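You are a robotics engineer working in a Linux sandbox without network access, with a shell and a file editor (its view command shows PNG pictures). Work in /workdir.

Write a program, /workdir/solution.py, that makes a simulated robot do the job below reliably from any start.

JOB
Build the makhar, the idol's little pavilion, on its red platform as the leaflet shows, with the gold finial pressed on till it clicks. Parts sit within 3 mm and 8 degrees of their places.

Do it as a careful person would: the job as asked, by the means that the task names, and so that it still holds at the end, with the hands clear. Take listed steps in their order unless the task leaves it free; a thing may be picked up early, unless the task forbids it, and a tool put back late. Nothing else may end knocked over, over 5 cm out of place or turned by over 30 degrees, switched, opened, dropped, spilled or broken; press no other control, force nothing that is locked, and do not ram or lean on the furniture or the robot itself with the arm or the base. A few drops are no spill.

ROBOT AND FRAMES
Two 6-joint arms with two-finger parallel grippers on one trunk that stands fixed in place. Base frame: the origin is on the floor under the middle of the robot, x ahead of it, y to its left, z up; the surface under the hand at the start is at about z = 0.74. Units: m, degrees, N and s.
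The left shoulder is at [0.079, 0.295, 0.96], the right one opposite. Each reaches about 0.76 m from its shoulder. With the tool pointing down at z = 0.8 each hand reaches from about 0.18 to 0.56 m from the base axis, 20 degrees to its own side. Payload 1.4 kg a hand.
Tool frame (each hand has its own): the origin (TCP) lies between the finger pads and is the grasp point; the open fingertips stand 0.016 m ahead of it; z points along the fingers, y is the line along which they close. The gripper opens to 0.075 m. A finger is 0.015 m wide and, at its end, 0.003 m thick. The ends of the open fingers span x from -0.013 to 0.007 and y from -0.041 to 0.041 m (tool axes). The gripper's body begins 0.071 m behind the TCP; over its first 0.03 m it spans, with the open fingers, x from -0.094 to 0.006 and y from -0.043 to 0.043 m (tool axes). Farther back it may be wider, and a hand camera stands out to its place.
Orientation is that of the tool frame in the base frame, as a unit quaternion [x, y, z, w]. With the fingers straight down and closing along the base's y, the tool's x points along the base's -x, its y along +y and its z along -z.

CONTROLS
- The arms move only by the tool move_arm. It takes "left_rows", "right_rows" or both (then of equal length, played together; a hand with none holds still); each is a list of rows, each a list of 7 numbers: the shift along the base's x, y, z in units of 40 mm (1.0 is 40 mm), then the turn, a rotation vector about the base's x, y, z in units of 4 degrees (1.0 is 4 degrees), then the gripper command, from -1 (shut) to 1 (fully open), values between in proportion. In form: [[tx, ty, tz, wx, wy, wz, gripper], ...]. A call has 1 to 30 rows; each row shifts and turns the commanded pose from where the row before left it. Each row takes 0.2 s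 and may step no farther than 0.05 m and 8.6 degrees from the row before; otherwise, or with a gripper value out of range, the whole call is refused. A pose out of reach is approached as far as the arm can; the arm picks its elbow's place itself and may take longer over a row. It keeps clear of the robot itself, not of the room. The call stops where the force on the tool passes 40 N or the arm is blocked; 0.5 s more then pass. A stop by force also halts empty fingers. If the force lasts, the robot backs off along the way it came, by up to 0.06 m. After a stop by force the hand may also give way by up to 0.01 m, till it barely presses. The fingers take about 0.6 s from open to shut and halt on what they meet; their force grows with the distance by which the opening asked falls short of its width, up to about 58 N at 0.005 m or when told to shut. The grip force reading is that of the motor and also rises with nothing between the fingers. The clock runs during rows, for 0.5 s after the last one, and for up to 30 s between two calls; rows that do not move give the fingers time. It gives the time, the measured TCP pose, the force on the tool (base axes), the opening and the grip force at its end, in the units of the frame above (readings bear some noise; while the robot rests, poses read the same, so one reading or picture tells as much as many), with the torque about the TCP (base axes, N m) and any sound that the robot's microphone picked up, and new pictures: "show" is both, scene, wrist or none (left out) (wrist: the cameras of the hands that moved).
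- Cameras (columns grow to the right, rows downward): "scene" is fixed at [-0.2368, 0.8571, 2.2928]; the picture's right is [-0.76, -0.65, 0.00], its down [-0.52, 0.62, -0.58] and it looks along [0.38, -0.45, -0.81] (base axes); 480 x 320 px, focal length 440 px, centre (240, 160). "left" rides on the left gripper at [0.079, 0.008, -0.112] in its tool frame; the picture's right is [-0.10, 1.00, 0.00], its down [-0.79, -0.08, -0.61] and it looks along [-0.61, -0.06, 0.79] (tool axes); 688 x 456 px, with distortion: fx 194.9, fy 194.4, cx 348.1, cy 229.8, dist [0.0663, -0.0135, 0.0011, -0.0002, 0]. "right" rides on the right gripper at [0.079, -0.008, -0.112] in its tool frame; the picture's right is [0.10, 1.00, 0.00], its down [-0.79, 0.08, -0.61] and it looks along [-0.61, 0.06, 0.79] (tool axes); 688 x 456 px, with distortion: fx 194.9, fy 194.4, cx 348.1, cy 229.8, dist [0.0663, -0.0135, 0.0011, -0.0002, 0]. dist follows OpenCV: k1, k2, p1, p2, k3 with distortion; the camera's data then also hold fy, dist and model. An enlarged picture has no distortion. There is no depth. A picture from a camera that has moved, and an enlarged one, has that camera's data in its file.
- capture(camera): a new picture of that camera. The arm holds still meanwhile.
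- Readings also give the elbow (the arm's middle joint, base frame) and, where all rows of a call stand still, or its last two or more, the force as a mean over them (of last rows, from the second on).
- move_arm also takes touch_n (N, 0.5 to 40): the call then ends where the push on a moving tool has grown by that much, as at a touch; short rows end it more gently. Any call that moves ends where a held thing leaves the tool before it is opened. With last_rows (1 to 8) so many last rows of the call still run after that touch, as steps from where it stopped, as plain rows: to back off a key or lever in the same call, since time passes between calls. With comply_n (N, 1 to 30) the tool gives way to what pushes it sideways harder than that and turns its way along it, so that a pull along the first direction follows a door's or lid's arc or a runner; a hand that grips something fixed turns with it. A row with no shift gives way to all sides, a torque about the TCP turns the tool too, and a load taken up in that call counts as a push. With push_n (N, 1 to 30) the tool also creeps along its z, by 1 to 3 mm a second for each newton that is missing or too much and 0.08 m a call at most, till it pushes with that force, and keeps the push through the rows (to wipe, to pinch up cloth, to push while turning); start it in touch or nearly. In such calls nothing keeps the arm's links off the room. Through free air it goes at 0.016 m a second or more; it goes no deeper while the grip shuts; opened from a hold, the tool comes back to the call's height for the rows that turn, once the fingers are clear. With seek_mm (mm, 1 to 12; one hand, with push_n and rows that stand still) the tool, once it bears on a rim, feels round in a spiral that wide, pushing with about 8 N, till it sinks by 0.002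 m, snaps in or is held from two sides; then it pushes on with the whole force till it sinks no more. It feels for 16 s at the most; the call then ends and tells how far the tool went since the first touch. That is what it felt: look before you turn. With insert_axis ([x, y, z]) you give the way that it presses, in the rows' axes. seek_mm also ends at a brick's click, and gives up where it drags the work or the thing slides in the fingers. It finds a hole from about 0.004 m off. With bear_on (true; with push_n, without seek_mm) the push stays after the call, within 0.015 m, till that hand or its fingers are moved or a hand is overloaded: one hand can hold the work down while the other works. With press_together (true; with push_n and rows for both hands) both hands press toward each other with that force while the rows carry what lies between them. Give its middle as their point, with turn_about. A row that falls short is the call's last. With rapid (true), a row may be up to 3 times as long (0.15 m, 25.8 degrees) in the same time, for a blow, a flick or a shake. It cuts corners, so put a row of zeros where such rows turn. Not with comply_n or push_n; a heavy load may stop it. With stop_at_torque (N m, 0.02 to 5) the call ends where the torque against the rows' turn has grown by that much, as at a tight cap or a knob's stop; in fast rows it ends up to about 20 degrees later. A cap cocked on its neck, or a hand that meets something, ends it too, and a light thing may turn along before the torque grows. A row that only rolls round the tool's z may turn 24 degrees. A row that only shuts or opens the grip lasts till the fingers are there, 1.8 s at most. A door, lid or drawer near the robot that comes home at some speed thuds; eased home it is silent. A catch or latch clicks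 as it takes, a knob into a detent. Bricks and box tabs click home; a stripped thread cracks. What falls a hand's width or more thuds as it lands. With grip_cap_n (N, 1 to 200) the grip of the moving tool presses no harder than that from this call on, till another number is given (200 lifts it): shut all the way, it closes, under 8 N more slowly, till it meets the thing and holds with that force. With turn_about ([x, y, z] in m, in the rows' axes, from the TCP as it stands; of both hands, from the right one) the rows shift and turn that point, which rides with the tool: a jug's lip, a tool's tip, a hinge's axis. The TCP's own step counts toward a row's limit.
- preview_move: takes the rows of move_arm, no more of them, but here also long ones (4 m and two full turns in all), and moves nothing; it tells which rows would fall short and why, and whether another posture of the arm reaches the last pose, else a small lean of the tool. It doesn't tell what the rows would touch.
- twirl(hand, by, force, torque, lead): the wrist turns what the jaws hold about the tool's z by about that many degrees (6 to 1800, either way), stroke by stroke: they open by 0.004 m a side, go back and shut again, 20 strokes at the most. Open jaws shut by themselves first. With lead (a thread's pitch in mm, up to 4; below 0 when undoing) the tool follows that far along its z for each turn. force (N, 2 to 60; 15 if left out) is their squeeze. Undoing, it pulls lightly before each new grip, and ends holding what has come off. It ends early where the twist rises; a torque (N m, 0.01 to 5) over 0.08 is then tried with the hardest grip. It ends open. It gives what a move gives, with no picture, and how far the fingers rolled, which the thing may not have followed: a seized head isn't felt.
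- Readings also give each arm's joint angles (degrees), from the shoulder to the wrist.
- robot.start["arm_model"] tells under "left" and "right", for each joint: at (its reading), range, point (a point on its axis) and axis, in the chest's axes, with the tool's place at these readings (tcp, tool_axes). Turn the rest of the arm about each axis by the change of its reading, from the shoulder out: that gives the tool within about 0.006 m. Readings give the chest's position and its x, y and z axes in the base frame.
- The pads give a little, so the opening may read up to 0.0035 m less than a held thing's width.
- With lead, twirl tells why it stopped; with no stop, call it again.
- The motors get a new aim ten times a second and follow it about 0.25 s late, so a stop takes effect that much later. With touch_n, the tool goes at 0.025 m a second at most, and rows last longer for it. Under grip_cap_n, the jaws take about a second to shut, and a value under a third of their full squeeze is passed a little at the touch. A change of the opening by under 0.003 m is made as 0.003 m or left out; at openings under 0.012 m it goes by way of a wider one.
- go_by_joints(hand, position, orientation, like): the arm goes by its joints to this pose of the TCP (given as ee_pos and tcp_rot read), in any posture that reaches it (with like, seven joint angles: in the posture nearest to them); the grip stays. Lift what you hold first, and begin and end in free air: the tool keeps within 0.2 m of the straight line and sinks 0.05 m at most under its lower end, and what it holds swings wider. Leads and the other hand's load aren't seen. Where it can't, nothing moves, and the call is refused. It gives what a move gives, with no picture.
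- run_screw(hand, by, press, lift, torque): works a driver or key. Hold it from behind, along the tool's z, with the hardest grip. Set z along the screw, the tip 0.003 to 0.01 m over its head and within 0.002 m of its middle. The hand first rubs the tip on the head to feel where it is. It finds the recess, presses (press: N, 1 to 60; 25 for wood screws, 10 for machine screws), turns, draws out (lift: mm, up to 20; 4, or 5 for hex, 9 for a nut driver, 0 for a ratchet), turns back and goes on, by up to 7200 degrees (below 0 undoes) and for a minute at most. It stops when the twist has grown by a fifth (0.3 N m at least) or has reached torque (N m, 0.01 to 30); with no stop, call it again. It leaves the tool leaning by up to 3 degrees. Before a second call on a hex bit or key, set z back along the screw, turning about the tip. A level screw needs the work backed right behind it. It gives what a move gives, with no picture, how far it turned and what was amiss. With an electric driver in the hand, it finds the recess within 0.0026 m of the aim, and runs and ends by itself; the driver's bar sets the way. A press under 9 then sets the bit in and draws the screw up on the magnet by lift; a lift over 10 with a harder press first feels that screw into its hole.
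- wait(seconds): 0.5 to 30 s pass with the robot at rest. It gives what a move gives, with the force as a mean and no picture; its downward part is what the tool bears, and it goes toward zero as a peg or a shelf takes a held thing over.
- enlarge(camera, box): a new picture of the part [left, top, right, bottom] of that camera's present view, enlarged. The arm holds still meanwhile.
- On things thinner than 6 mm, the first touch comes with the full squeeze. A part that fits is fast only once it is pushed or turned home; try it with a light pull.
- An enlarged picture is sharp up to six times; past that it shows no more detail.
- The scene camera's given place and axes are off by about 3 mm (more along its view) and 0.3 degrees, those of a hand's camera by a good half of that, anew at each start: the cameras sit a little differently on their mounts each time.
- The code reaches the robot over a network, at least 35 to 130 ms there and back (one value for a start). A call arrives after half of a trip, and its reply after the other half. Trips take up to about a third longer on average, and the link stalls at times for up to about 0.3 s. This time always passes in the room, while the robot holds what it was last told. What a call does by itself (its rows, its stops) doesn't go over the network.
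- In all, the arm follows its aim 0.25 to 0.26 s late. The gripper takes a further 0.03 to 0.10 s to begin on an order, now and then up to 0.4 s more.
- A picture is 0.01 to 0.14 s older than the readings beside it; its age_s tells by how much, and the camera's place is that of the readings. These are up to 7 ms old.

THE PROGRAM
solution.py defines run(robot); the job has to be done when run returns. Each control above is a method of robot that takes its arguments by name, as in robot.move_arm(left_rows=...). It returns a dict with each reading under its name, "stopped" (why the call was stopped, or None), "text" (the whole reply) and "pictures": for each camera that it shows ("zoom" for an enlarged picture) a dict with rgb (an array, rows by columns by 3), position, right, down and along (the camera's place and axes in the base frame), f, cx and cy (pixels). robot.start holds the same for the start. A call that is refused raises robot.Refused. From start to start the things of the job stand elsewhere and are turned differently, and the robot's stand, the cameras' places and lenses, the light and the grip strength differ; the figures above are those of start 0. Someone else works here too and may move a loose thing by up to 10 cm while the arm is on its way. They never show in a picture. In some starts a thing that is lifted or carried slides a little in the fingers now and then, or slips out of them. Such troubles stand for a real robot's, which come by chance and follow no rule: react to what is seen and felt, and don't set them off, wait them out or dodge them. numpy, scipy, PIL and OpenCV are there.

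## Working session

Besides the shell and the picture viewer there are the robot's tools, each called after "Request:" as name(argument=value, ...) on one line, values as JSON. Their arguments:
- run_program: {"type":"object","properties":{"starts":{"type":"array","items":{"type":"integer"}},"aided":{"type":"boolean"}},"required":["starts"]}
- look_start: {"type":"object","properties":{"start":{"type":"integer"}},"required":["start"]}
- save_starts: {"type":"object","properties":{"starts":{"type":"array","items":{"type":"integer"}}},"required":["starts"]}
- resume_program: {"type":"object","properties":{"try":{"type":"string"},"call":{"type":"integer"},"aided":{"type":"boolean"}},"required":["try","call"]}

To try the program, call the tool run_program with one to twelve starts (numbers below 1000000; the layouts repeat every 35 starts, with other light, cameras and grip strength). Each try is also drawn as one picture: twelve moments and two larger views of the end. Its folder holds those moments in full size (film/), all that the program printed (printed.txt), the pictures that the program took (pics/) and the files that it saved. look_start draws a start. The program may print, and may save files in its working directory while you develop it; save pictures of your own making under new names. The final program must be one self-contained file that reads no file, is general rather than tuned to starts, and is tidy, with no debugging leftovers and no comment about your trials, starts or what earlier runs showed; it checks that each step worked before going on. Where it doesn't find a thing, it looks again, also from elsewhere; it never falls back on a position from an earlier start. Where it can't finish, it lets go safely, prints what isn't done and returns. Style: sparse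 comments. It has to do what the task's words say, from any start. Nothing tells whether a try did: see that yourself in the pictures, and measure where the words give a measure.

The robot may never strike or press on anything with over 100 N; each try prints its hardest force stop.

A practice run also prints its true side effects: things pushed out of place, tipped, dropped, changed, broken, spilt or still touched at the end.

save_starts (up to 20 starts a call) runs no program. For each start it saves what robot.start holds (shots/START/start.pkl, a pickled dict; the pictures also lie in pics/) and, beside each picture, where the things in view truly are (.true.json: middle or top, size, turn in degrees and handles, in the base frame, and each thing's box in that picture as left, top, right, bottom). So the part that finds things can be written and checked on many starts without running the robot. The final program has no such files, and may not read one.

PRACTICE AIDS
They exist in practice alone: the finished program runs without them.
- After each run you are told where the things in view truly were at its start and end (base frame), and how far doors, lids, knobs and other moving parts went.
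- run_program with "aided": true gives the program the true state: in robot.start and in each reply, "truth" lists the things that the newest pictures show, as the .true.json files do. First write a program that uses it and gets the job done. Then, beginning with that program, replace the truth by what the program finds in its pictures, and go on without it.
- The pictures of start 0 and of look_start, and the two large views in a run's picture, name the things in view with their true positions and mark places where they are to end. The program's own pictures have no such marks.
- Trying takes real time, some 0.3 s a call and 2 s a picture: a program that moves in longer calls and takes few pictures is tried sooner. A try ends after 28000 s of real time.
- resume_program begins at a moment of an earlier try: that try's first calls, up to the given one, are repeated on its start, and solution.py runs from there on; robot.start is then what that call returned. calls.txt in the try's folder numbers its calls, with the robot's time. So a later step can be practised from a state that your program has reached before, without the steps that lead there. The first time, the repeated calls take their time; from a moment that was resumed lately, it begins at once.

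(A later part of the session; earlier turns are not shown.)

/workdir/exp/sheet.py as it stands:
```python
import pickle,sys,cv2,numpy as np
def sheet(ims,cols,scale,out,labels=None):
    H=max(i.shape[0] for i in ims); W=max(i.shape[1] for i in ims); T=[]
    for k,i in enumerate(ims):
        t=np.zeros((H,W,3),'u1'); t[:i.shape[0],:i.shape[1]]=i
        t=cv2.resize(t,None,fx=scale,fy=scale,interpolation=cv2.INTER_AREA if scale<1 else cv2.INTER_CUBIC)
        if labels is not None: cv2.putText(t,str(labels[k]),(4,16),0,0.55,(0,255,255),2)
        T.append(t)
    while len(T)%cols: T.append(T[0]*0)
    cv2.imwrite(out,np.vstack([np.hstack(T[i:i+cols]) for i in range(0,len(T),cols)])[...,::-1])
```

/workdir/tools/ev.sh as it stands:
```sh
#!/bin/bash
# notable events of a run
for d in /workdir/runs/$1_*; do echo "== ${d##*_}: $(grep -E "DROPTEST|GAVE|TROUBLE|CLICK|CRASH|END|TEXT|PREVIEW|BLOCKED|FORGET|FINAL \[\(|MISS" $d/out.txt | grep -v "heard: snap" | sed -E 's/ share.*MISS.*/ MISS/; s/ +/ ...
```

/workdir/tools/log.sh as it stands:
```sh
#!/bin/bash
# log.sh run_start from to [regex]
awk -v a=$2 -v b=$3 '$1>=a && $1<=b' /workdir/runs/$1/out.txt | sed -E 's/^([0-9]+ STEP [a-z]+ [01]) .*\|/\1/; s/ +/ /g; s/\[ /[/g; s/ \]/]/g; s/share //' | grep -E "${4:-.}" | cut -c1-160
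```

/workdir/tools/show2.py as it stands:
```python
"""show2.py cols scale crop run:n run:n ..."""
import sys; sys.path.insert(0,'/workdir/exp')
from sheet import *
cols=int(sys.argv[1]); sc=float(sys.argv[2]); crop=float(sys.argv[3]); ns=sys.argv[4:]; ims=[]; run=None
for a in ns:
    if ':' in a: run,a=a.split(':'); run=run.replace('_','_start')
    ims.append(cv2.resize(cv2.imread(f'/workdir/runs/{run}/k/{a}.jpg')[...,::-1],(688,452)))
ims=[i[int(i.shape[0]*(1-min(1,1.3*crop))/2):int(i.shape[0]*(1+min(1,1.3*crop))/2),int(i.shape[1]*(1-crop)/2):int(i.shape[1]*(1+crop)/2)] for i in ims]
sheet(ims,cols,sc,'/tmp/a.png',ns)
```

Request:
run_program(starts=[54,42,48,49,52,56,57,60,61,63,65,69])

```text
start 54: the program ran to its end; ended at 1033 s after 1027 calls; force stops 0; side effects: none; picture: runs/030_start54/film.png
truly, at the start (base frame, m): red platform middle [0.524, -0.09, 0.759], turned -101.0 degrees; yellow seat middle [0.353, 0.09, 0.761], turned -90.0 degrees; green back panel middle [0.483, -0.485, 0.812], turned 0.0 degrees; green railing middle [0.438, -0.275, 0.779], turned -90.0 degrees; green railing middle [0.438, -0.375, 0.779], turned -90.0 degrees; cream pillar middle [0.61, -0.495, 0.859], turned -90.0 degrees; cream pillar middle [0.61, -0.415, 0.859], turned -90.0 degrees; cream pillar middle [0.61, -0.335, 0.859], turned -90.0 degrees; cream pillar middle [0.61, -0.255, 0.859], turned -90.0 degrees; red beam middle [0.334, -0.325, 0.766], turned -90.0 degrees; orange arch middle [0.493, -0.33, 0.783], turned -90.0 degrees; red beam middle [0.388, -0.325, 0.766], turned -90.0 degrees; orange arch middle [0.582, -0.323, 0.778], turned -90.0 degrees; red roof middle [0.543, 0.165, 0.794], turned -90.0 degrees; yellow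 corner dome middle [0.276, 0.374, 0.752], turned 19.0 degrees; yellow corner dome middle [0.423, 0.386, 0.752], turned -15.0 degrees
truly, at the end (base frame, m): red platform middle [0.524, -0.09, 0.759], turned -101.0 degrees; yellow seat middle [0.529, -0.09, 0.777], turned 169.0 degrees; green back panel middle [0.578, -0.1, 0.816], turned 79.0 degrees; green railing middle [0.509, -0.166, 0.783], turned 168.0 degrees; green railing middle [0.539, -0.014, 0.783], turned -11.0 degrees; cream pillar middle [0.485, -0.002, 0.857], turned -42.0 degrees; cream pillar middle [0.563, -0.177, 0.857], turned -54.0 degrees; cream pillar middle [0.594, -0.024, 0.857], turned -86.0 degrees; cream pillar middle [0.455, -0.156, 0.857], turned -116.0 degrees; red beam middle [0.54, -0.013, 0.924], turned -11.0 degrees; orange arch middle [0.579, -0.101, 0.915], turned -101.0 degrees; red beam middle [0.509, -0.167, 0.924], turned -11.0 degrees; orange arch middle [0.47, -0.079, 0.915], turned -101.0 degrees; red roof middle [0.523, -0.09, 0.984], turned -101.0 degrees; yellow corner dome middle [0.594, -0.024, 0.964], turned -158.0 degrees; yellow corner dome middle [0.486, -0.002, 0.964], turned -149.0 degrees
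Finished: every part is in its place and the finial clicked.

start 42: the program ran to its end; ended at 790 s after 808 calls; force stops 0; side effects: none; picture: runs/030_start42/film.png
truly, at the start (base frame, m): red platform middle [0.472, -0.083, 0.759], turned -86.0 degrees; yellow seat middle [0.278, 0.089, 0.761], turned -107.0 degrees; green back panel middle [0.433, -0.485, 0.812], turned 0.0 degrees; green railing middle [0.388, -0.275, 0.779], turned -90.0 degrees; green railing middle [0.388, -0.375, 0.779], turned -90.0 degrees; cream pillar middle [0.56, -0.495, 0.859], turned -90.0 degrees; cream pillar middle [0.56, -0.415, 0.859], turned -90.0 degrees; cream pillar middle [0.56, -0.335, 0.859], turned -90.0 degrees; cream pillar middle [0.56, -0.255, 0.859], turned -90.0 degrees; red beam middle [0.284, -0.325, 0.766], turned -90.0 degrees; orange arch middle [0.443, -0.33, 0.783], turned -90.0 degrees; red beam middle [0.338, -0.325, 0.766], turned -90.0 degrees; orange arch middle [0.499, -0.33, 0.783], turned -90.0 degrees; red roof middle [0.493, 0.165, 0.794], turned -90.0 degrees; yellow corner dome middle [0.354, 0.401, 0.756], turned 110.0 degrees; yellow corner dome middle [0.309, 0.333, 0.768], turned 17.0 degrees
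truly, at the end (base frame, m): red platform middle [0.472, -0.084, 0.759], turned -85.0 degrees; yellow seat middle [0.477, -0.083, 0.777], turned -175.0 degrees; green back panel middle [0.527, -0.079, 0.816], turned 95.0 degrees; green railing middle [0.478, -0.161, 0.783], turned -175.0 degrees; green railing middle [0.465, -0.006, 0.783], turned 5.0 degrees; cream pillar middle [0.521, -0.002, 0.857], turned -55.0 degrees; cream pillar middle [0.533, -0.157, 0.858], turned -71.0 degrees; cream pillar middle [0.423, -0.166, 0.857], turned 95.0 degrees; cream pillar middle [0.411, -0.01, 0.858], turned -85.0 degrees; red beam middle [0.478, -0.161, 0.924], turned -175.0 degrees; orange arch middle [0.416, -0.087, 0.957], turned -85.0 degrees; red beam middle [0.466, -0.005, 0.924], turned 5.0 degrees; orange arch middle [0.528, -0.079, 0.916], turned -85.0 degrees; red roof middle [0.493, 0.165, 0.794], turned -90.0 degrees; yellow corner dome middle [0.354, 0.401, 0.756], turned 110.0 degrees; yellow corner dome middle [0.309, 0.333, 0.768], turned 17.0 degrees
Not finished: the arch couldn't be put in place. Not in place: ['arch', 'roof', 'corner dome', 'corner dome', 'corner dome', 'corner dome', 'orange dome', 'green dome', 'finial']

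start 48: the program ran to its end; ended at 1042 s after 1047 calls; force stops 0; side effects: none; picture: runs/030_start48/film.png
truly, at the start (base frame, m): red platform middle [0.527, 0.056, 0.759], turned -88.0 degrees; yellow seat middle [0.353, 0.24, 0.761], turned -90.0 degrees; green back panel middle [0.483, -0.335, 0.812], turned 0.0 degrees; green railing middle [0.438, -0.125, 0.779], turned -90.0 degrees; green railing middle [0.438, -0.225, 0.779], turned -90.0 degrees; cream pillar middle [0.61, -0.345, 0.859], turned -90.0 degrees; cream pillar middle [0.61, -0.265, 0.859], turned -90.0 degrees; cream pillar middle [0.61, -0.185, 0.859], turned -90.0 degrees; cream pillar middle [0.61, -0.105, 0.859], turned -90.0 degrees; red beam middle [0.334, -0.175, 0.766], turned -90.0 degrees; orange arch middle [0.493, -0.18, 0.783], turned -90.0 degrees; red beam middle [0.388, -0.175, 0.766], turned -90.0 degrees; orange arch middle [0.549, -0.18, 0.783], turned -90.0 degrees; red roof middle [0.543, 0.315, 0.794], turned -90.0 degrees; yellow corner dome middle [0.354, 0.487, 0.768], turned 0.0 degrees; yellow corner dome middle [0.51, 0.558, 0.756], turned -109.0 degrees
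truly, at the end (base frame, m): red platform middle [0.526, 0.056, 0.759], turned -88.0 degrees; yellow seat middle [0.531, 0.056, 0.777], turned -178.0 degrees; green back panel middle [0.581, 0.057, 0.816], turned 92.0 degrees; green railing middle [0.523, 0.134, 0.783], turned 2.0 degrees; green railing middle [0.528, -0.022, 0.783], turned -178.0 degrees; cream pillar middle [0.469, 0.133, 0.857], turned -43.0 degrees; cream pillar middle [0.473, -0.024, 0.857], turned -58.0 degrees; cream pillar middle [0.584, -0.02, 0.857], turned -73.0 degrees; cream pillar middle [0.579, 0.136, 0.857], turned -43.0 degrees; red beam middle [0.524, 0.135, 0.924], turned 2.0 degrees; orange arch middle [0.582, 0.058, 0.915], turned -88.0 degrees; red beam middle [0.529, -0.022, 0.924], turned -178.0 degrees; orange arch middle [0.471, 0.055, 0.915], turned -88.0 degrees; red roof middle [0.526, 0.057, 0.984], turned -88.0 degrees; yellow corner dome middle [0.468, 0.133, 0.964], turned -109.0 degrees; yellow corner dome middle [0.579, 0.136, 0.964], turned -175.0 degrees
Finished: every part is in its place and the finial clicked.

start 49: the program ran to its end; ended at 1004 s after 1029 calls; force stops 0; side effects: none; picture: runs/030_start49/film.png
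truly, at the start (base frame, m): red platform middle [0.508, 0.016, 0.759], turned -88.0 degrees; yellow seat middle [0.294, 0.188, 0.758], turned 58.0 degrees; green back panel middle [0.483, -0.385, 0.812], turned 0.0 degrees; green railing middle [0.438, -0.175, 0.779], turned -90.0 degrees; green railing middle [0.438, -0.275, 0.779], turned -90.0 degrees; cream pillar middle [0.61, -0.395, 0.859], turned -90.0 degrees; cream pillar middle [0.61, -0.315, 0.859], turned -90.0 degrees; cream pillar middle [0.61, -0.235, 0.859], turned -90.0 degrees; cream pillar middle [0.61, -0.155, 0.859], turned -90.0 degrees; red beam middle [0.334, -0.225, 0.766], turned -90.0 degrees; orange arch middle [0.493, -0.23, 0.783], turned -90.0 degrees; red beam middle [0.388, -0.225, 0.766], turned -90.0 degrees; orange arch middle [0.549, -0.23, 0.783], turned -90.0 degrees; red roof middle [0.543, 0.265, 0.794], turned -90.0 degrees; yellow corner dome middle [0.477, 0.466, 0.756], turned -98.0 degrees; yellow corner dome middle [0.409, 0.379, 0.768], turned 5.0 degrees
truly, at the end (base frame, m): red platform middle [0.508, 0.016, 0.759], turned -88.0 degrees; yellow seat middle [0.513, 0.016, 0.777], turned -88.0 degrees; green back panel middle [0.563, 0.018, 0.816], turned 92.0 degrees; green railing middle [0.505, 0.094, 0.783], turned 2.0 degrees; green railing middle [0.51, -0.063, 0.783], turned 2.0 degrees; cream pillar middle [0.45, 0.092, 0.857], turned -28.0 degrees; cream pillar middle [0.566, -0.06, 0.857], turned -58.0 degrees; cream pillar middle [0.456, -0.064, 0.857], turned -88.0 degrees; cream pillar middle [0.56, 0.096, 0.857], turned -88.0 degrees; red beam middle [0.505, 0.094, 0.924], turned 2.0 degrees; orange arch middle [0.563, 0.018, 0.915], turned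 -88.0 degrees; red beam middle [0.511, -0.062, 0.924], turned -178.0 degrees; orange arch middle [0.453, 0.014, 0.915], turned -88.0 degrees; red roof middle [0.507, 0.015, 0.984], turned -88.0 degrees; yellow corner dome middle [0.45, 0.092, 0.964], turned -115.0 degrees; yellow corner dome middle [0.565, -0.06, 0.964], turned 50.0 degrees
Finished: every part is in its place and the finial clicked.

start 52: the program ran to its end; ended at 1346 s after 1239 calls; force stops 0; side effects: none; picture: runs/030_start52/film.png
truly, at the start (base frame, m): red platform middle [0.462, -0.091, 0.759], turned -82.0 degrees; yellow seat middle [0.265, 0.091, 0.761], turned 62.0 degrees; green back panel middle [0.433, -0.485, 0.812], turned 0.0 degrees; green railing middle [0.388, -0.275, 0.779], turned -90.0 degrees; green railing middle [0.388, -0.375, 0.779], turned -90.0 degrees; cream pillar middle [0.56, -0.495, 0.859], turned -90.0 degrees; cream pillar middle [0.56, -0.415, 0.859], turned -90.0 degrees; cream pillar middle [0.56, -0.335, 0.859], turned -90.0 degrees; cream pillar middle [0.56, -0.255, 0.859], turned -90.0 degrees; red beam middle [0.284, -0.325, 0.766], turned -90.0 degrees; orange arch middle [0.443, -0.33, 0.783], turned -90.0 degrees; red beam middle [0.338, -0.325, 0.766], turned -90.0 degrees; orange arch middle [0.499, -0.33, 0.783], turned -90.0 degrees; red roof middle [0.493, 0.165, 0.794], turned -90.0 degrees; yellow corner dome middle [0.223, 0.28, 0.752], turned 86.0 degrees; yellow corner dome middle [0.484, 0.342, 0.768], turned -36.0 degrees
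truly, at the end (base frame, m): red platform middle [0.46, -0.092, 0.759], turned -82.0 degrees; yellow seat middle [0.465, -0.091, 0.777], turned 8.0 degrees; green back panel middle [0.514, -0.084, 0.816], turned -82.0 degrees; green railing middle [0.472, -0.169, 0.783], turned -172.0 degrees; green railing middle [0.449, -0.014, 0.783], turned 8.0 degrees; cream pillar middle [0.503, -0.006, 0.857], turned -49.0 degrees; cream pillar middle [0.526, -0.161, 0.857], turned -81.0 degrees; cream pillar middle [0.394, -0.023, 0.857], turned 9.0 degrees; cream pillar middle [0.417, -0.177, 0.857], turned -51.0 degrees; red beam middle [0.471, -0.169, 0.924], turned -172.0 degrees; orange arch middle [0.405, -0.1, 0.915], turned -82.0 degrees; red beam middle [0.449, -0.015, 0.924], turned -172.0 degrees; orange arch middle [0.514, -0.084, 0.915], turned 98.0 degrees; red roof middle [0.46, -0.091, 0.984], turned -82.0 degrees; yellow corner dome middle [0.393, -0.022, 0.964], turned -97.0 degrees; yellow corner dome middle [0.526, -0.161, 0.964], turned -99.0 degrees
Finished: every part is in its place and the finial clicked.

start 56: the program ran to its end; ended at 1109 s after 1098 calls; force stops 0; side effects: none; picture: runs/030_start56/film.png
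truly, at the start (base frame, m): red platform middle [0.498, -0.036, 0.759], turned -85.0 degrees; yellow seat middle [0.299, 0.144, 0.759], turned 32.0 degrees; green back panel middle [0.483, -0.435, 0.812], turned 0.0 degrees; green railing middle [0.438, -0.225, 0.779], turned -90.0 degrees; green railing middle [0.438, -0.325, 0.779], turned -90.0 degrees; cream pillar middle [0.61, -0.445, 0.859], turned -90.0 degrees; cream pillar middle [0.61, -0.365, 0.859], turned -90.0 degrees; cream pillar middle [0.61, -0.285, 0.859], turned -90.0 degrees; cream pillar middle [0.61, -0.205, 0.859], turned -90.0 degrees; red beam middle [0.334, -0.275, 0.766], turned -90.0 degrees; orange arch middle [0.493, -0.28, 0.783], turned -90.0 degrees; red beam middle [0.388, -0.275, 0.766], turned -90.0 degrees; orange arch middle [0.549, -0.28, 0.783], turned -90.0 degrees; red roof middle [0.543, 0.215, 0.794], turned -90.0 degrees; yellow corner dome middle [0.499, 0.359, 0.768], turned -105.0 degrees; yellow corner dome middle [0.362, 0.433, 0.756], turned -128.0 degrees
truly, at the end (base frame, m): red platform middle [0.498, -0.036, 0.759], turned -85.0 degrees; yellow seat middle [0.503, -0.036, 0.777], turned -85.0 degrees; green back panel middle [0.553, -0.032, 0.816], turned 95.0 degrees; green railing middle [0.491, 0.041, 0.783], turned -175.0 degrees; green railing middle [0.505, -0.114, 0.783], turned 5.0 degrees; cream pillar middle [0.546, 0.046, 0.857], turned -55.0 degrees; cream pillar middle [0.45, -0.119, 0.857], turned -24.0 degrees; cream pillar middle [0.559, -0.109, 0.857], turned -71.0 degrees; cream pillar middle [0.436, 0.037, 0.857], turned -55.0 degrees; red beam middle [0.505, -0.114, 0.924], turned 5.0 degrees; orange arch middle [0.553, -0.032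, 0.915], turned -85.0 degrees; red beam middle [0.491, 0.041, 0.924], turned -175.0 degrees; orange arch middle [0.443, -0.041, 0.915], turned -85.0 degrees; red roof middle [0.498, -0.036, 0.984], turned -85.0 degrees; yellow corner dome middle [0.546, 0.046, 0.964], turned -130.0 degrees; yellow corner dome middle [0.559, -0.109, 0.964], turned -161.0 degrees
Finished: every part is in its place and the finial clicked.

start 57: the program ran to its end; ended at 948 s after 988 calls; force stops 0; side effects: none; picture: runs/030_start57/film.png
truly, at the start (base frame, m): red platform middle [0.49, 0.061, 0.759], turned -89.0 degrees; yellow seat middle [0.353, 0.24, 0.761], turned -90.0 degrees; green back panel middle [0.481, -0.333, 0.812], turned 1.0 degrees; green railing middle [0.433, -0.124, 0.779], turned -89.0 degrees; green railing middle [0.434, -0.224, 0.779], turned -89.0 degrees; cream pillar middle [0.608, -0.341, 0.859], turned -89.0 degrees; cream pillar middle [0.607, -0.261, 0.859], turned -89.0 degrees; cream pillar middle [0.605, -0.181, 0.859], turned -89.0 degrees; cream pillar middle [0.604, -0.101, 0.859], turned -89.0 degrees; red beam middle [0.329, -0.175, 0.766], turned -89.0 degrees; orange arch middle [0.488, -0.178, 0.783], turned -89.0 degrees; red beam middle [0.383, -0.174, 0.766], turned -89.0 degrees; orange arch middle [0.544, -0.177, 0.783], turned -89.0 degrees; red roof middle [0.543, 0.315, 0.794], turned -90.0 degrees; yellow corner dome middle [0.476, 0.537, 0.75], turned 10.0 degrees; yellow corner dome middle [0.27, 0.448, 0.752], turned -96.0 degrees
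truly, at the end (base frame, m): red platform middle [0.49, 0.061, 0.759], turned -89.0 degrees; yellow seat middle [0.495, 0.06, 0.777], turned -179.0 degrees; green back panel middle [0.545, 0.061, 0.816], turned 91.0 degrees; green railing middle [0.489, 0.139, 0.783], turned 1.0 degrees; green railing middle [0.49, -0.017, 0.783], turned -180.0 degrees; cream pillar middle [0.436, -0.018, 0.857], turned -30.0 degrees; cream pillar middle [0.546, -0.017, 0.857], turned -60.0 degrees; cream pillar middle [0.434, 0.138, 0.857], turned -52.0 degrees; cream pillar middle [0.544, 0.139, 0.857], turned -75.0 degrees; red beam middle [0.489, 0.138, 0.924], turned 0.0 degrees; orange arch middle [0.545, 0.061, 0.915], turned -89.0 degrees; red beam middle [0.491, -0.017, 0.924], turned 0.0 degrees; orange arch middle [0.435, 0.06, 0.915], turned -90.0 degrees; red roof middle [0.49, 0.06, 0.984], turned -90.0 degrees; yellow corner dome middle [0.436, -0.017, 0.964], turned -87.0 degrees; yellow corner dome middle [0.434, 0.138, 0.964], turned 1.0 degrees
Finished: every part is in its place and the finial clicked.

start 60: the program ran to its end; ended at 981 s after 1043 calls; force stops 0; side effects: none; picture: runs/030_start60/film.png
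truly, at the start (base frame, m): red platform middle [0.483, 0.025, 0.759], turned -91.0 degrees; yellow seat middle [0.286, 0.396, 0.756], turned -69.0 degrees; green back panel middle [0.483, -0.385, 0.812], turned 0.0 degrees; green railing middle [0.438, -0.175, 0.779], turned -90.0 degrees; green railing middle [0.438, -0.275, 0.779], turned -90.0 degrees; cream pillar middle [0.61, -0.395, 0.859], turned -90.0 degrees; cream pillar middle [0.61, -0.315, 0.859], turned -90.0 degrees; cream pillar middle [0.61, -0.235, 0.859], turned -90.0 degrees; cream pillar middle [0.61, -0.155, 0.859], turned -90.0 degrees; red beam middle [0.334, -0.225, 0.766], turned -90.0 degrees; orange arch middle [0.493, -0.23, 0.783], turned -90.0 degrees; red beam middle [0.388, -0.225, 0.766], turned -90.0 degrees; orange arch middle [0.549, -0.23, 0.783], turned -90.0 degrees; red roof middle [0.543, 0.265, 0.794], turned -90.0 degrees; yellow corner dome middle [0.372, 0.427, 0.768], turned -117.0 degrees; yellow corner dome middle [0.428, 0.483, 0.752], turned 1.0 degrees
truly, at the end (base frame, m): red platform middle [0.483, 0.024, 0.759], turned -91.0 degrees; yellow seat middle [0.487, 0.024, 0.777], turned -1.0 degrees; green back panel middle [0.538, 0.023, 0.816], turned 89.0 degrees; green railing middle [0.484, 0.102, 0.783], turned -1.0 degrees; green railing middle [0.482, -0.054, 0.783], turned -1.0 degrees; cream pillar middle [0.429, 0.103, 0.857], turned -30.0 degrees; cream pillar middle [0.537, -0.054, 0.857], turned -61.0 degrees; cream pillar middle [0.427, -0.053, 0.857], turned -90.0 degrees; cream pillar middle [0.539, 0.102, 0.857], turned -91.0 degrees; red beam middle [0.484, 0.102, 0.924], turned -1.0 degrees; orange arch middle [0.537, 0.023, 0.915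], turned -90.0 degrees; red beam middle [0.482, -0.053, 0.924], turned 179.0 degrees; orange arch middle [0.428, 0.025, 0.915], turned -91.0 degrees; red roof middle [0.482, 0.024, 0.984], turned -91.0 degrees; yellow corner dome middle [0.429, 0.103, 0.964], turned -91.0 degrees; yellow corner dome middle [0.427, -0.052, 0.964], turned -120.0 degrees
Finished: every part is in its place and the finial clicked.

start 61: the program ran to its end; ended at 1122 s after 1085 calls; force stops 0; side effects: none; picture: runs/030_start61/film.png
truly, at the start (base frame, m): red platform middle [0.508, 0.007, 0.759], turned -85.0 degrees; yellow seat middle [0.331, 0.201, 0.761], turned 10.0 degrees; green back panel middle [0.483, -0.385, 0.812], turned 0.0 degrees; green railing middle [0.438, -0.175, 0.779], turned -90.0 degrees; green railing middle [0.438, -0.275, 0.779], turned -90.0 degrees; cream pillar middle [0.61, -0.395, 0.859], turned -90.0 degrees; cream pillar middle [0.61, -0.315, 0.859], turned -90.0 degrees; cream pillar middle [0.61, -0.235, 0.859], turned -90.0 degrees; cream pillar middle [0.61, -0.155, 0.859], turned -90.0 degrees; red beam middle [0.334, -0.225, 0.766], turned -90.0 degrees; orange arch middle [0.493, -0.23, 0.783], turned -90.0 degrees; red beam middle [0.388, -0.225, 0.766], turned -90.0 degrees; orange arch middle [0.549, -0.23, 0.783], turned -90.0 degrees; red roof middle [0.543, 0.265, 0.794], turned -90.0 degrees; yellow corner dome middle [0.489, 0.499, 0.756], turned -18.0 degrees; yellow corner dome middle [0.378, 0.483, 0.756], turned 3.0 degrees
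truly, at the end (base frame, m): red platform middle [0.508, 0.007, 0.759], turned -85.0 degrees; yellow seat middle [0.513, 0.008, 0.777], turned -85.0 degrees; green back panel middle [0.563, 0.012, 0.816], turned 95.0 degrees; green railing middle [0.501, 0.085, 0.783], turned 5.0 degrees; green railing middle [0.515, -0.071, 0.783], turned 5.0 degrees; cream pillar middle [0.446, 0.08, 0.857], turned -26.0 degrees; cream pillar middle [0.57, -0.066, 0.857], turned -68.0 degrees; cream pillar middle [0.46, -0.075, 0.857], turned -102.0 degrees; cream pillar middle [0.556, 0.09, 0.857], turned -82.0 degrees; red beam middle [0.501, 0.085, 0.924], turned 5.0 degrees; orange arch middle [0.454, 0.002, 0.915], turned -85.0 degrees; red beam middle [0.515, -0.071, 0.924], turned -175.0 degrees; orange arch middle [0.563, 0.012, 0.915], turned -85.0 degrees; red roof middle [0.507, 0.007, 0.984], turned -85.0 degrees; yellow corner dome middle [0.46, -0.076, 0.964], turned -97.0 degrees; yellow corner dome middle [0.446, 0.08, 0.964], turned -1.0 degrees
Finished: every part is in its place and the finial clicked.

start 63: the program ran to its end; ended at 1063 s after 1022 calls; force stops 0; side effects: none; picture: runs/030_start63/film.png
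truly, at the start (base frame, m): red platform middle [0.473, -0.042, 0.759], turned -91.0 degrees; yellow seat middle [0.353, 0.14, 0.761], turned -90.0 degrees; green back panel middle [0.483, -0.435, 0.812], turned 0.0 degrees; green railing middle [0.438, -0.225, 0.779], turned -90.0 degrees; green railing middle [0.438, -0.325, 0.779], turned -90.0 degrees; cream pillar middle [0.61, -0.445, 0.859], turned -90.0 degrees; cream pillar middle [0.61, -0.365, 0.859], turned -90.0 degrees; cream pillar middle [0.61, -0.285, 0.859], turned -90.0 degrees; cream pillar middle [0.61, -0.205, 0.859], turned -90.0 degrees; red beam middle [0.334, -0.275, 0.766], turned -90.0 degrees; orange arch middle [0.493, -0.28, 0.783], turned -90.0 degrees; red beam middle [0.388, -0.275, 0.766], turned -90.0 degrees; orange arch middle [0.549, -0.28, 0.783], turned -90.0 degrees; red roof middle [0.543, 0.215, 0.794], turned -90.0 degrees; yellow corner dome middle [0.391, 0.393, 0.768], turned -55.0 degrees; yellow corner dome middle [0.427, 0.326, 0.768], turned 20.0 degrees
truly, at the end (base frame, m): red platform middle [0.473, -0.042, 0.759], turned -91.0 degrees; yellow seat middle [0.478, -0.043, 0.777], turned 178.0 degrees; green back panel middle [0.528, -0.043, 0.816], turned 89.0 degrees; green railing middle [0.475, 0.036, 0.783], turned 178.0 degrees; green railing middle [0.471, -0.12, 0.783], turned -1.0 degrees; cream pillar middle [0.53, 0.034, 0.857], turned -61.0 degrees; cream pillar middle [0.416, -0.119, 0.857], turned -17.0 degrees; cream pillar middle [0.527, -0.121, 0.857], turned -77.0 degrees; cream pillar middle [0.42, 0.037, 0.857], turned -78.0 degrees; red beam middle [0.475, 0.036, 0.924], turned -2.0 degrees; orange arch middle [0.529, -0.044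, 0.915], turned -91.0 degrees; red beam middle [0.471, -0.12, 0.924], turned 179.0 degrees; orange arch middle [0.418, -0.041, 0.915], turned -91.0 degrees; red roof middle [0.473, -0.041, 0.984], turned -91.0 degrees; yellow corner dome middle [0.527, -0.121, 0.964], turned -20.0 degrees; yellow corner dome middle [0.416, -0.119, 0.964], turned -88.0 degrees
Finished: every part is in its place and the finial clicked.

start 65: the program ran to its end; ended at 1050 s after 1055 calls; force stops 0; side effects: none; picture: runs/030_start65/film.png
truly, at the start (base frame, m): red platform middle [0.455, -0.098, 0.759], turned -95.0 degrees; yellow seat middle [0.303, 0.09, 0.761], turned -90.0 degrees; green back panel middle [0.433, -0.485, 0.812], turned 0.0 degrees; green railing middle [0.388, -0.275, 0.779], turned -90.0 degrees; green railing middle [0.388, -0.375, 0.779], turned -90.0 degrees; cream pillar middle [0.56, -0.495, 0.859], turned -90.0 degrees; cream pillar middle [0.56, -0.415, 0.859], turned -90.0 degrees; cream pillar middle [0.56, -0.335, 0.859], turned -90.0 degrees; cream pillar middle [0.56, -0.255, 0.859], turned -90.0 degrees; red beam middle [0.284, -0.325, 0.766], turned -90.0 degrees; orange arch middle [0.443, -0.33, 0.783], turned -90.0 degrees; red beam middle [0.338, -0.325, 0.766], turned -90.0 degrees; orange arch middle [0.499, -0.33, 0.783], turned -90.0 degrees; red roof middle [0.493, 0.165, 0.794], turned -90.0 degrees; yellow corner dome middle [0.219, 0.291, 0.752], turned -91.0 degrees; yellow corner dome middle [0.382, 0.248, 0.768], turned -160.0 degrees
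truly, at the end (base frame, m): red platform middle [0.455, -0.098, 0.759], turned -95.0 degrees; yellow seat middle [0.46, -0.098, 0.777], turned 175.0 degrees; green back panel middle [0.51, -0.102, 0.816], turned 85.0 degrees; green railing middle [0.448, -0.175, 0.783], turned 175.0 degrees; green railing middle [0.462, -0.02, 0.783], turned -5.0 degrees; cream pillar middle [0.517, -0.025, 0.857], turned -56.0 degrees; cream pillar middle [0.503, -0.18, 0.857], turned -95.0 degrees; cream pillar middle [0.393, -0.17, 0.857], turned 115.0 degrees; cream pillar middle [0.407, -0.015, 0.857], turned -95.0 degrees; red beam middle [0.448, -0.175, 0.924], turned 175.0 degrees; orange arch middle [0.4, -0.093, 0.915], turned -95.0 degrees; red beam middle [0.462, -0.02, 0.924], turned -5.0 degrees; orange arch middle [0.51, -0.103, 0.915], turned -95.0 degrees; red roof middle [0.454, -0.098, 0.984], turned -95.0 degrees; yellow corner dome middle [0.407, -0.015, 0.964], turned 97.0 degrees; yellow corner dome middle [0.503, -0.18, 0.964], turned 148.0 degrees
Finished: every part is in its place and the finial clicked.

start 69: the program ran to its end; ended at 980 s after 1014 calls; force stops 0; side effects: none; picture: runs/030_start69/film.png
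truly, at the start (base frame, m): red platform middle [0.532, -0.094, 0.759], turned -95.0 degrees; yellow seat middle [0.353, 0.09, 0.761], turned -90.0 degrees; green back panel middle [0.483, -0.485, 0.812], turned 0.0 degrees; green railing middle [0.438, -0.275, 0.779], turned -90.0 degrees; green railing middle [0.438, -0.375, 0.779], turned -90.0 degrees; cream pillar middle [0.61, -0.495, 0.859], turned -90.0 degrees; cream pillar middle [0.61, -0.415, 0.859], turned -90.0 degrees; cream pillar middle [0.61, -0.335, 0.859], turned -90.0 degrees; cream pillar middle [0.61, -0.255, 0.859], turned -90.0 degrees; red beam middle [0.334, -0.325, 0.766], turned -90.0 degrees; orange arch middle [0.493, -0.33, 0.783], turned -90.0 degrees; red beam middle [0.388, -0.325, 0.766], turned -90.0 degrees; orange arch middle [0.549, -0.33, 0.783], turned -90.0 degrees; red roof middle [0.543, 0.165, 0.794], turned -90.0 degrees; yellow corner dome middle [0.49, 0.363, 0.756], turned -2.0 degrees; yellow corner dome middle [0.534, 0.359, 0.756], turned 103.0 degrees
truly, at the end (base frame, m): red platform middle [0.532, -0.094, 0.759], turned -95.0 degrees; yellow seat middle [0.537, -0.094, 0.777], turned 175.0 degrees; green back panel middle [0.587, -0.098, 0.816], turned 85.0 degrees; green railing middle [0.526, -0.171, 0.783], turned 175.0 degrees; green railing middle [0.538, -0.016, 0.783], turned -5.0 degrees; cream pillar middle [0.484, -0.012, 0.857], turned -37.0 degrees; cream pillar middle [0.593, -0.02, 0.857], turned -64.0 degrees; cream pillar middle [0.581, -0.176, 0.857], turned -80.0 degrees; cream pillar middle [0.471, -0.167, 0.857], turned -110.0 degrees; red beam middle [0.539, -0.016, 0.924], turned -5.0 degrees; orange arch middle [0.588, -0.098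, 0.915], turned -95.0 degrees; red beam middle [0.527, -0.171, 0.924], turned -5.0 degrees; orange arch middle [0.478, -0.09, 0.915], turned -95.0 degrees; red roof middle [0.532, -0.094, 0.984], turned -95.0 degrees; yellow corner dome middle [0.484, -0.012, 0.964], turned -112.0 degrees; yellow corner dome middle [0.594, -0.02, 0.964], turned 154.0 degrees
Finished: every part is in its place and the finial clicked.
```

```bash
cd /workdir; tools/log.sh 030_start42 0 9999 "TROUBLE|TEXT|HELD|BLOCKED|RELOCATE" | uniq -f1 | head -60;  tools/ev.sh 030 150 8 | head -70
```

```text
120 HELD [1.9 0.19] width 51.5
155 HELD [1.09 0.09] width 5.0
200 HELD [0.3 0.07] width 5.0
236 HELD [3.98 0.87] width 5.0
300 HELD [0.33 1.35] width 15.4
331 BLOCKED 14.4 of 16.8
372 HELD [0.91 1.05] width 15.4
407 HELD [1.92 0.71] width 18.2
454 HELD [2.32 0.56] width 15.4
503 HELD [1.06 0.16] width 21.0
544 HELD [0.65 0.21] width 21.0
589 HELD [1.5 0.19] width 21.0
605 HELD [1.25 0.42] width 21.0
649 HELD [1.84 0.19] width 21.0
656 TEXT stopped in row 4 (right hand): the held thing left the tool; the commanded pose is now the measured one []
656 TROUBLE stopped in row 4 (right hand): the held thing left the tool; the commanded pose is now the measured one
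667 TROUBLE the arch has moved
685 HELD [1.58 1.24] width 20.7
723 TROUBLE the arch doesn't sit right
== start42: 331 BLOCKED 14.4 of 16.8|486 r pillar MISS|656 TEXT stopped in row 4 (right hand): the held thing left the tool; the commanded pose is now the measured one []|656 TROUBLE stopped in row 4 (right hand): the held thing left the tool; the commanded pose is now the measured one|667 TROUBLE the arch has moved|701 l arch MISS|723 TROUBLE the arch doesn't sit right|730 r arch MISS|
== start48: 135 r seat MISS|137 TROUBLE the seat has shifted in the fingers|1017 CLICK True|1047 END placed 20 cpu 62|
== start49: 857 TEXT stopped in row 4 (right hand): the held thing left the tool; the commanded pose is now the measured one []|857 TROUBLE stopped in row 4 (right hand): the held thing left the tool; the commanded pose is now the measured one|1001 CLICK True|1029 END placed 20 cpu 64|
== start52: 289 BLOCKED 7.4 of 12.0|310 BLOCKED 11.1 of 12.0|423 BLOCKED 14.4 of 16.8|441 BLOCKED 14.2 of 16.8|462 BLOCKED 14.6 of 16.8|547 r pillar MISS|1203 CLICK True|1225 l arch MISS|
== start54: 430 BLOCKED 14.2 of 16.8|448 BLOCKED 13.8 of 16.8|604 TROUBLE the arch has moved|835 l corner dome MISS|855 r orange dome MISS|858 TROUBLE the orange dome isn't where it was|861 l orange dome MISS|949 TROUBLE the finial has moved|
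== start56: 1065 CLICK True|1089 l arch MISS|1098 END placed 20 cpu 72|
== start57: 119 r seat MISS|121 TROUBLE the seat has shifted in the fingers|434 BLOCKED 14.4 of 16.8|781 l corner dome MISS|964 CLICK True|988 END placed 20 cpu 72|
== start60: 280 BLOCKED 4.7 of 12.0|333 r pillar MISS|589 r arch MISS|900 r orange dome MISS|933 l green dome MISS|977 r platform MISS|1015 CLICK True|1043 END placed 20 cpu 60|
== start61: 876 TEXT stopped in row 5 (right hand): the held thing left the tool; the commanded pose is now the measured one []|876 TROUBLE stopped in row 5 (right hand): the held thing left the tool; the commanded pose is now the measured one|883 r orange dome MISS|886 TROUBLE the orange dome isn't where it was|891 l orange dome MISS|902 l rack MISS|903 l orange dome MISS|969 l green dome MISS|
== start63: 826 l platform MISS|995 CLICK True|1022 END placed 20 cpu 61|
== start65: 432 r pillar MISS|771 r corner dome MISS|774 TROUBLE the corner dome isn't where it was|777 r corner dome MISS|798 l platform MISS|946 l green dome MISS|1023 CLICK True|1036 r railing MISS|
== start69: 465 r pillar MISS|903 r green dome MISS|985 CLICK True|1014 END placed 20 cpu 68|
```

```bash
cd /workdir; tools/log.sh 030_start42 645 760 "PICK|TROUBLE|PLAN|TEXT|INSERT|WIDTH|HELD|IDENT|FORGET|LOOK.*arch|PLACED|HOVER|ENTRY|SEATED|BEAR|STEP right 1" | cut -c1-140 | head -70
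```

```text
646 WIDTH 21.0 for 22.0
649 LOOK right arch 0.93 n 120 q 0.98 s 0 [-0.08 0.11 -0.18 0.03 -0.03 0.19] #271
649 HELD [1.84 0.19] width 21.0
649 INSERT arch right [0. -0.06 0.19] lean 23 [27.44 26.72 79.41 64.74 20.76 -65.46]
656 TEXT stopped in row 4 (right hand): the held thing left the tool; the commanded pose is now the measured one []
656 TROUBLE stopped in row 4 (right hand): the held thing left the tool; the commanded pose is now the measured one
661 LOOK right arch 0.93 n 115 q 0.74 s 5 [-2.68 -2.82 -9.52 4.61 5.39 0.24] #274
661 PLAN arch [0.5]
661 PICK arch right rest [0.42 -0.33 0.79] lean 11 grasp [-1.09 0. 13.54] [-0.26 -0. -0.97]
664 LOOK right arch 0.88 n 166 q 0.78 s 21 [3.94 5.98 -10.29 1.53 -1.57 -1.18] 3 #275
667 TROUBLE the arch has moved
667 PLAN arch [1.3]
667 PICK arch right rest [0.42 -0.3 0.78] lean 13 grasp [-27.06 0. 13.33] [-0.13 0. -0.99]
670 LOOK right arch 0.78 n 172 q 0.85 s 32 [0.37 -3.28 -10.31 -6.11 -3.58 0.43] 3 #276
673 TROUBLE the arch has moved
673 PLAN arch [2.7]
673 PICK arch right rest [0.42 -0.33 0.77] lean 38 grasp [-7.31 0. 15.52] [0.61 -0. -0.79]
678 LOOK right arch 0.67 n 164 q 0.79 s 5 [0.02 -0.44 -4.54 1.26 -1.33 -0.13] #277
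680 LOOK right arch 0.57 n 146 q 0.83 s 2 [-0.08 0.74 -0.86 -0.16 -0.03 0.15] #278
682 WIDTH 20.7 for 22.0
685 LOOK right arch 0.83 n 108 q 0.86 s 6 [-0.34 0.13 -2.13 -1.28 0.37 0.53] #279
685 HELD [1.58 1.24] width 20.7
685 INSERT arch right [0. -0.06 0.19] lean 39 [20.61 21.68 88.28 57.22 36.81 -69.59]
698 LOOK right arch 0.90 n 105 q 0.85 s 1 [0.16 0.18 -0.33 -0.05 -0.24 -0.18] #281
701 LOOK left arch 0.93 n 147 q 0.36 s 1 [0.91 -0.46 0.11 -0.17 -0.29 -0.1] MISS #284
704 LOOK right arch 0.86 n 102 q 0.85 s 0 [-0.06 0.12 -0.16 -0.03 0.09 -0.07] #285
707 LOOK left arch 0.93 n 133 q 0.38 s 1 [-0.18 0.36 0.41 -0.04 0.23 0.06] MISS #288
708 HOVER [0.14 0.23 3.07 -0.14 -0.02 -0.02] sd [4.05 0.88 0.74]
709 STEP right 1 [-0.17 -0.35 0.87 -0.05 0.1 0.05]
709 ENTRY [-0.21 -0.36 -5.14 -0.05 0.1 0.05]
710 STEP right 1 [-0.54 0.01 -0.38 -0.1 0.17 -0.04]
711 STEP right 1 [-0.33 -0.14 -0.59 0.21 0.06 -0.12]
712 STEP right 1 [-0.44 -0.05 1.06 0.13 -0.06 0.12]
712 SEATED [-0.44 -0.01 0.07 0.13 -0.06 0.12]
717 LOOK right arch 0.71 n 142 q 0.81 s 1 [0.04 1.22 -0.7 -0.03 -0.31 -0.11] #289
719 LOOK left arch 0.97 n 175 q 0.48 s 1 [0.24 -0.16 0.46 -0.01 0.19 0.23] MISS #291
722 LOOK left arch 0.97 n 177 q 0.49 s 1 [0.24 -0.54 0.29 -0.04 0.77 0.17] MISS #295
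723 LOOK left arch 0.97 n 176 q 0.47 s 0 [0.36 -0.57 0.36 -0.05 0.49 0.15] MISS #299
723 PLACED arch [1.52 0.33] [-1.38 -0.47 -0.43 0.33 0.02 -0.05] 3
723 TROUBLE the arch doesn't sit right
726 LOOK right arch 0.95 n 97 q 0.96 s 0 [0.03 -0.79 -0.33 0.06 -0.16 0.18] #300
730 LOOK right arch 0.91 n 172 q 0.46 s 1 [0.27 0.27 0.59 -0. -0.35 0.03] MISS #302
732 LOOK left arch 0.95 n 178 q 0.48 s 1 [0.35 0.26 0.66 -0.07 0.57 0.05] MISS #304
735 LOOK left arch 0.95 n 180 q 0.47 s 0 [0.07 0.6 0.83 0.01 0.35 0.11] MISS #308
736 LOOK left arch 0.95 n 179 q 0.48 s 0 [0.45 0.13 0.58 -0.07 0.58 -0.01] MISS #312
736 PLACED arch [1.18 0.41] [-0.62 -0.71 -0.71 0.39 0.06 0.13] 4
736 TROUBLE the arch doesn't sit right
739 LOOK right arch 0.95 n 101 q 0.94 s 0 [-0.15 -0.12 0.53 -0.2 0.09 -0.12] #313
743 LOOK right arch 0.91 n 172 q 0.46 s 2 [0.74 0.09 1.03 0.05 -0.46 0.04] MISS #315
745 LOOK left arch 0.95 n 177 q 0.47 s 1 [0.5 0.2 0.2 0.04 0.45 0.06] MISS #317
748 LOOK left arch 0.95 n 178 q 0.48 s 0 [0.56 0.2 0.15 0.03 0.59 0.05] MISS #321
749 LOOK left arch 0.95 n 180 q 0.49 s 0 [0.36 0.47 0.28 0.09 0.45 0.11] MISS #325
749 PLACED arch [1.28 0.34] [-0.62 -1.04 -0.41 0.33 -0.08 0.04] 4
749 TROUBLE the arch doesn't sit right
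752 LOOK right arch 0.95 n 98 q 0.97 s 0 [0.02 -0.04 0.59 -0.1 -0.28 0.05] #326
756 LOOK right arch 0.91 n 172 q 0.46 s 1 [0.82 0.24 0.07 0.18 -0.41 0.05] MISS #328
758 LOOK left arch 0.95 n 177 q 0.48 s 1 [0.43 0.58 -0.15 0.15 0.64 0.08] MISS #330
```

```bash
cd /workdir; python tools/show2.py 4 0.55 1 030_42:271 274 275 276 277 279 284 295; tools/log.sh 030_start42 649 661 | cut -c1-140
```

```text
649 LOOK right arch 0.93 n 120 q 0.98 s 0 [-0.08 0.11 -0.18 0.03 -0.03 0.19] #271
649 HELD [1.84 0.19] width 21.0
649 INSERT arch right [0. -0.06 0.19] lean 23 [27.44 26.72 79.41 64.74 20.76 -65.46]
649 OBSERVER [0.44 0.07 0.96]
651 TRAVEL left 2 [0.44 0.07 0.96] [1.71 1.85 -1. 0.15 0.22 0.1] care 1
652 LOOK left platform 0.33 n 165 q 0.83 s 2 [-0.32 -0.17 -0.56 -0.26 -0.09 0.] #272
654 TRAVEL left 2 [0.26 0.44 1.03] [1.37 0.04 0.5 0.06 0.25 -0.14] care 1
656 TEXT stopped in row 4 (right hand): the held thing left the tool; the commanded pose is now the measured one []
656 TROUBLE stopped in row 4 (right hand): the held thing left the tool; the commanded pose is now the measured one
658 TRAVEL right 2 [0.43 -0.41 1.02] [-0.69 2.42 0.11 0.07 0.23 0.37] care 1
660 LOOK right platform 0.30 n 150 q 0.88 s 7 [1.21 1.6 -1.58 0.05 0. 0.45] #273
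661 LOOK right arch 0.93 n 115 q 0.74 s 5 [-2.68 -2.82 -9.52 4.61 5.39 0.24] #274
661 PLAN arch [0.5]
661 PICK arch right rest [0.42 -0.33 0.79] lean 11 grasp [-1.09 0. 13.54] [-0.26 -0. -0.97]
```

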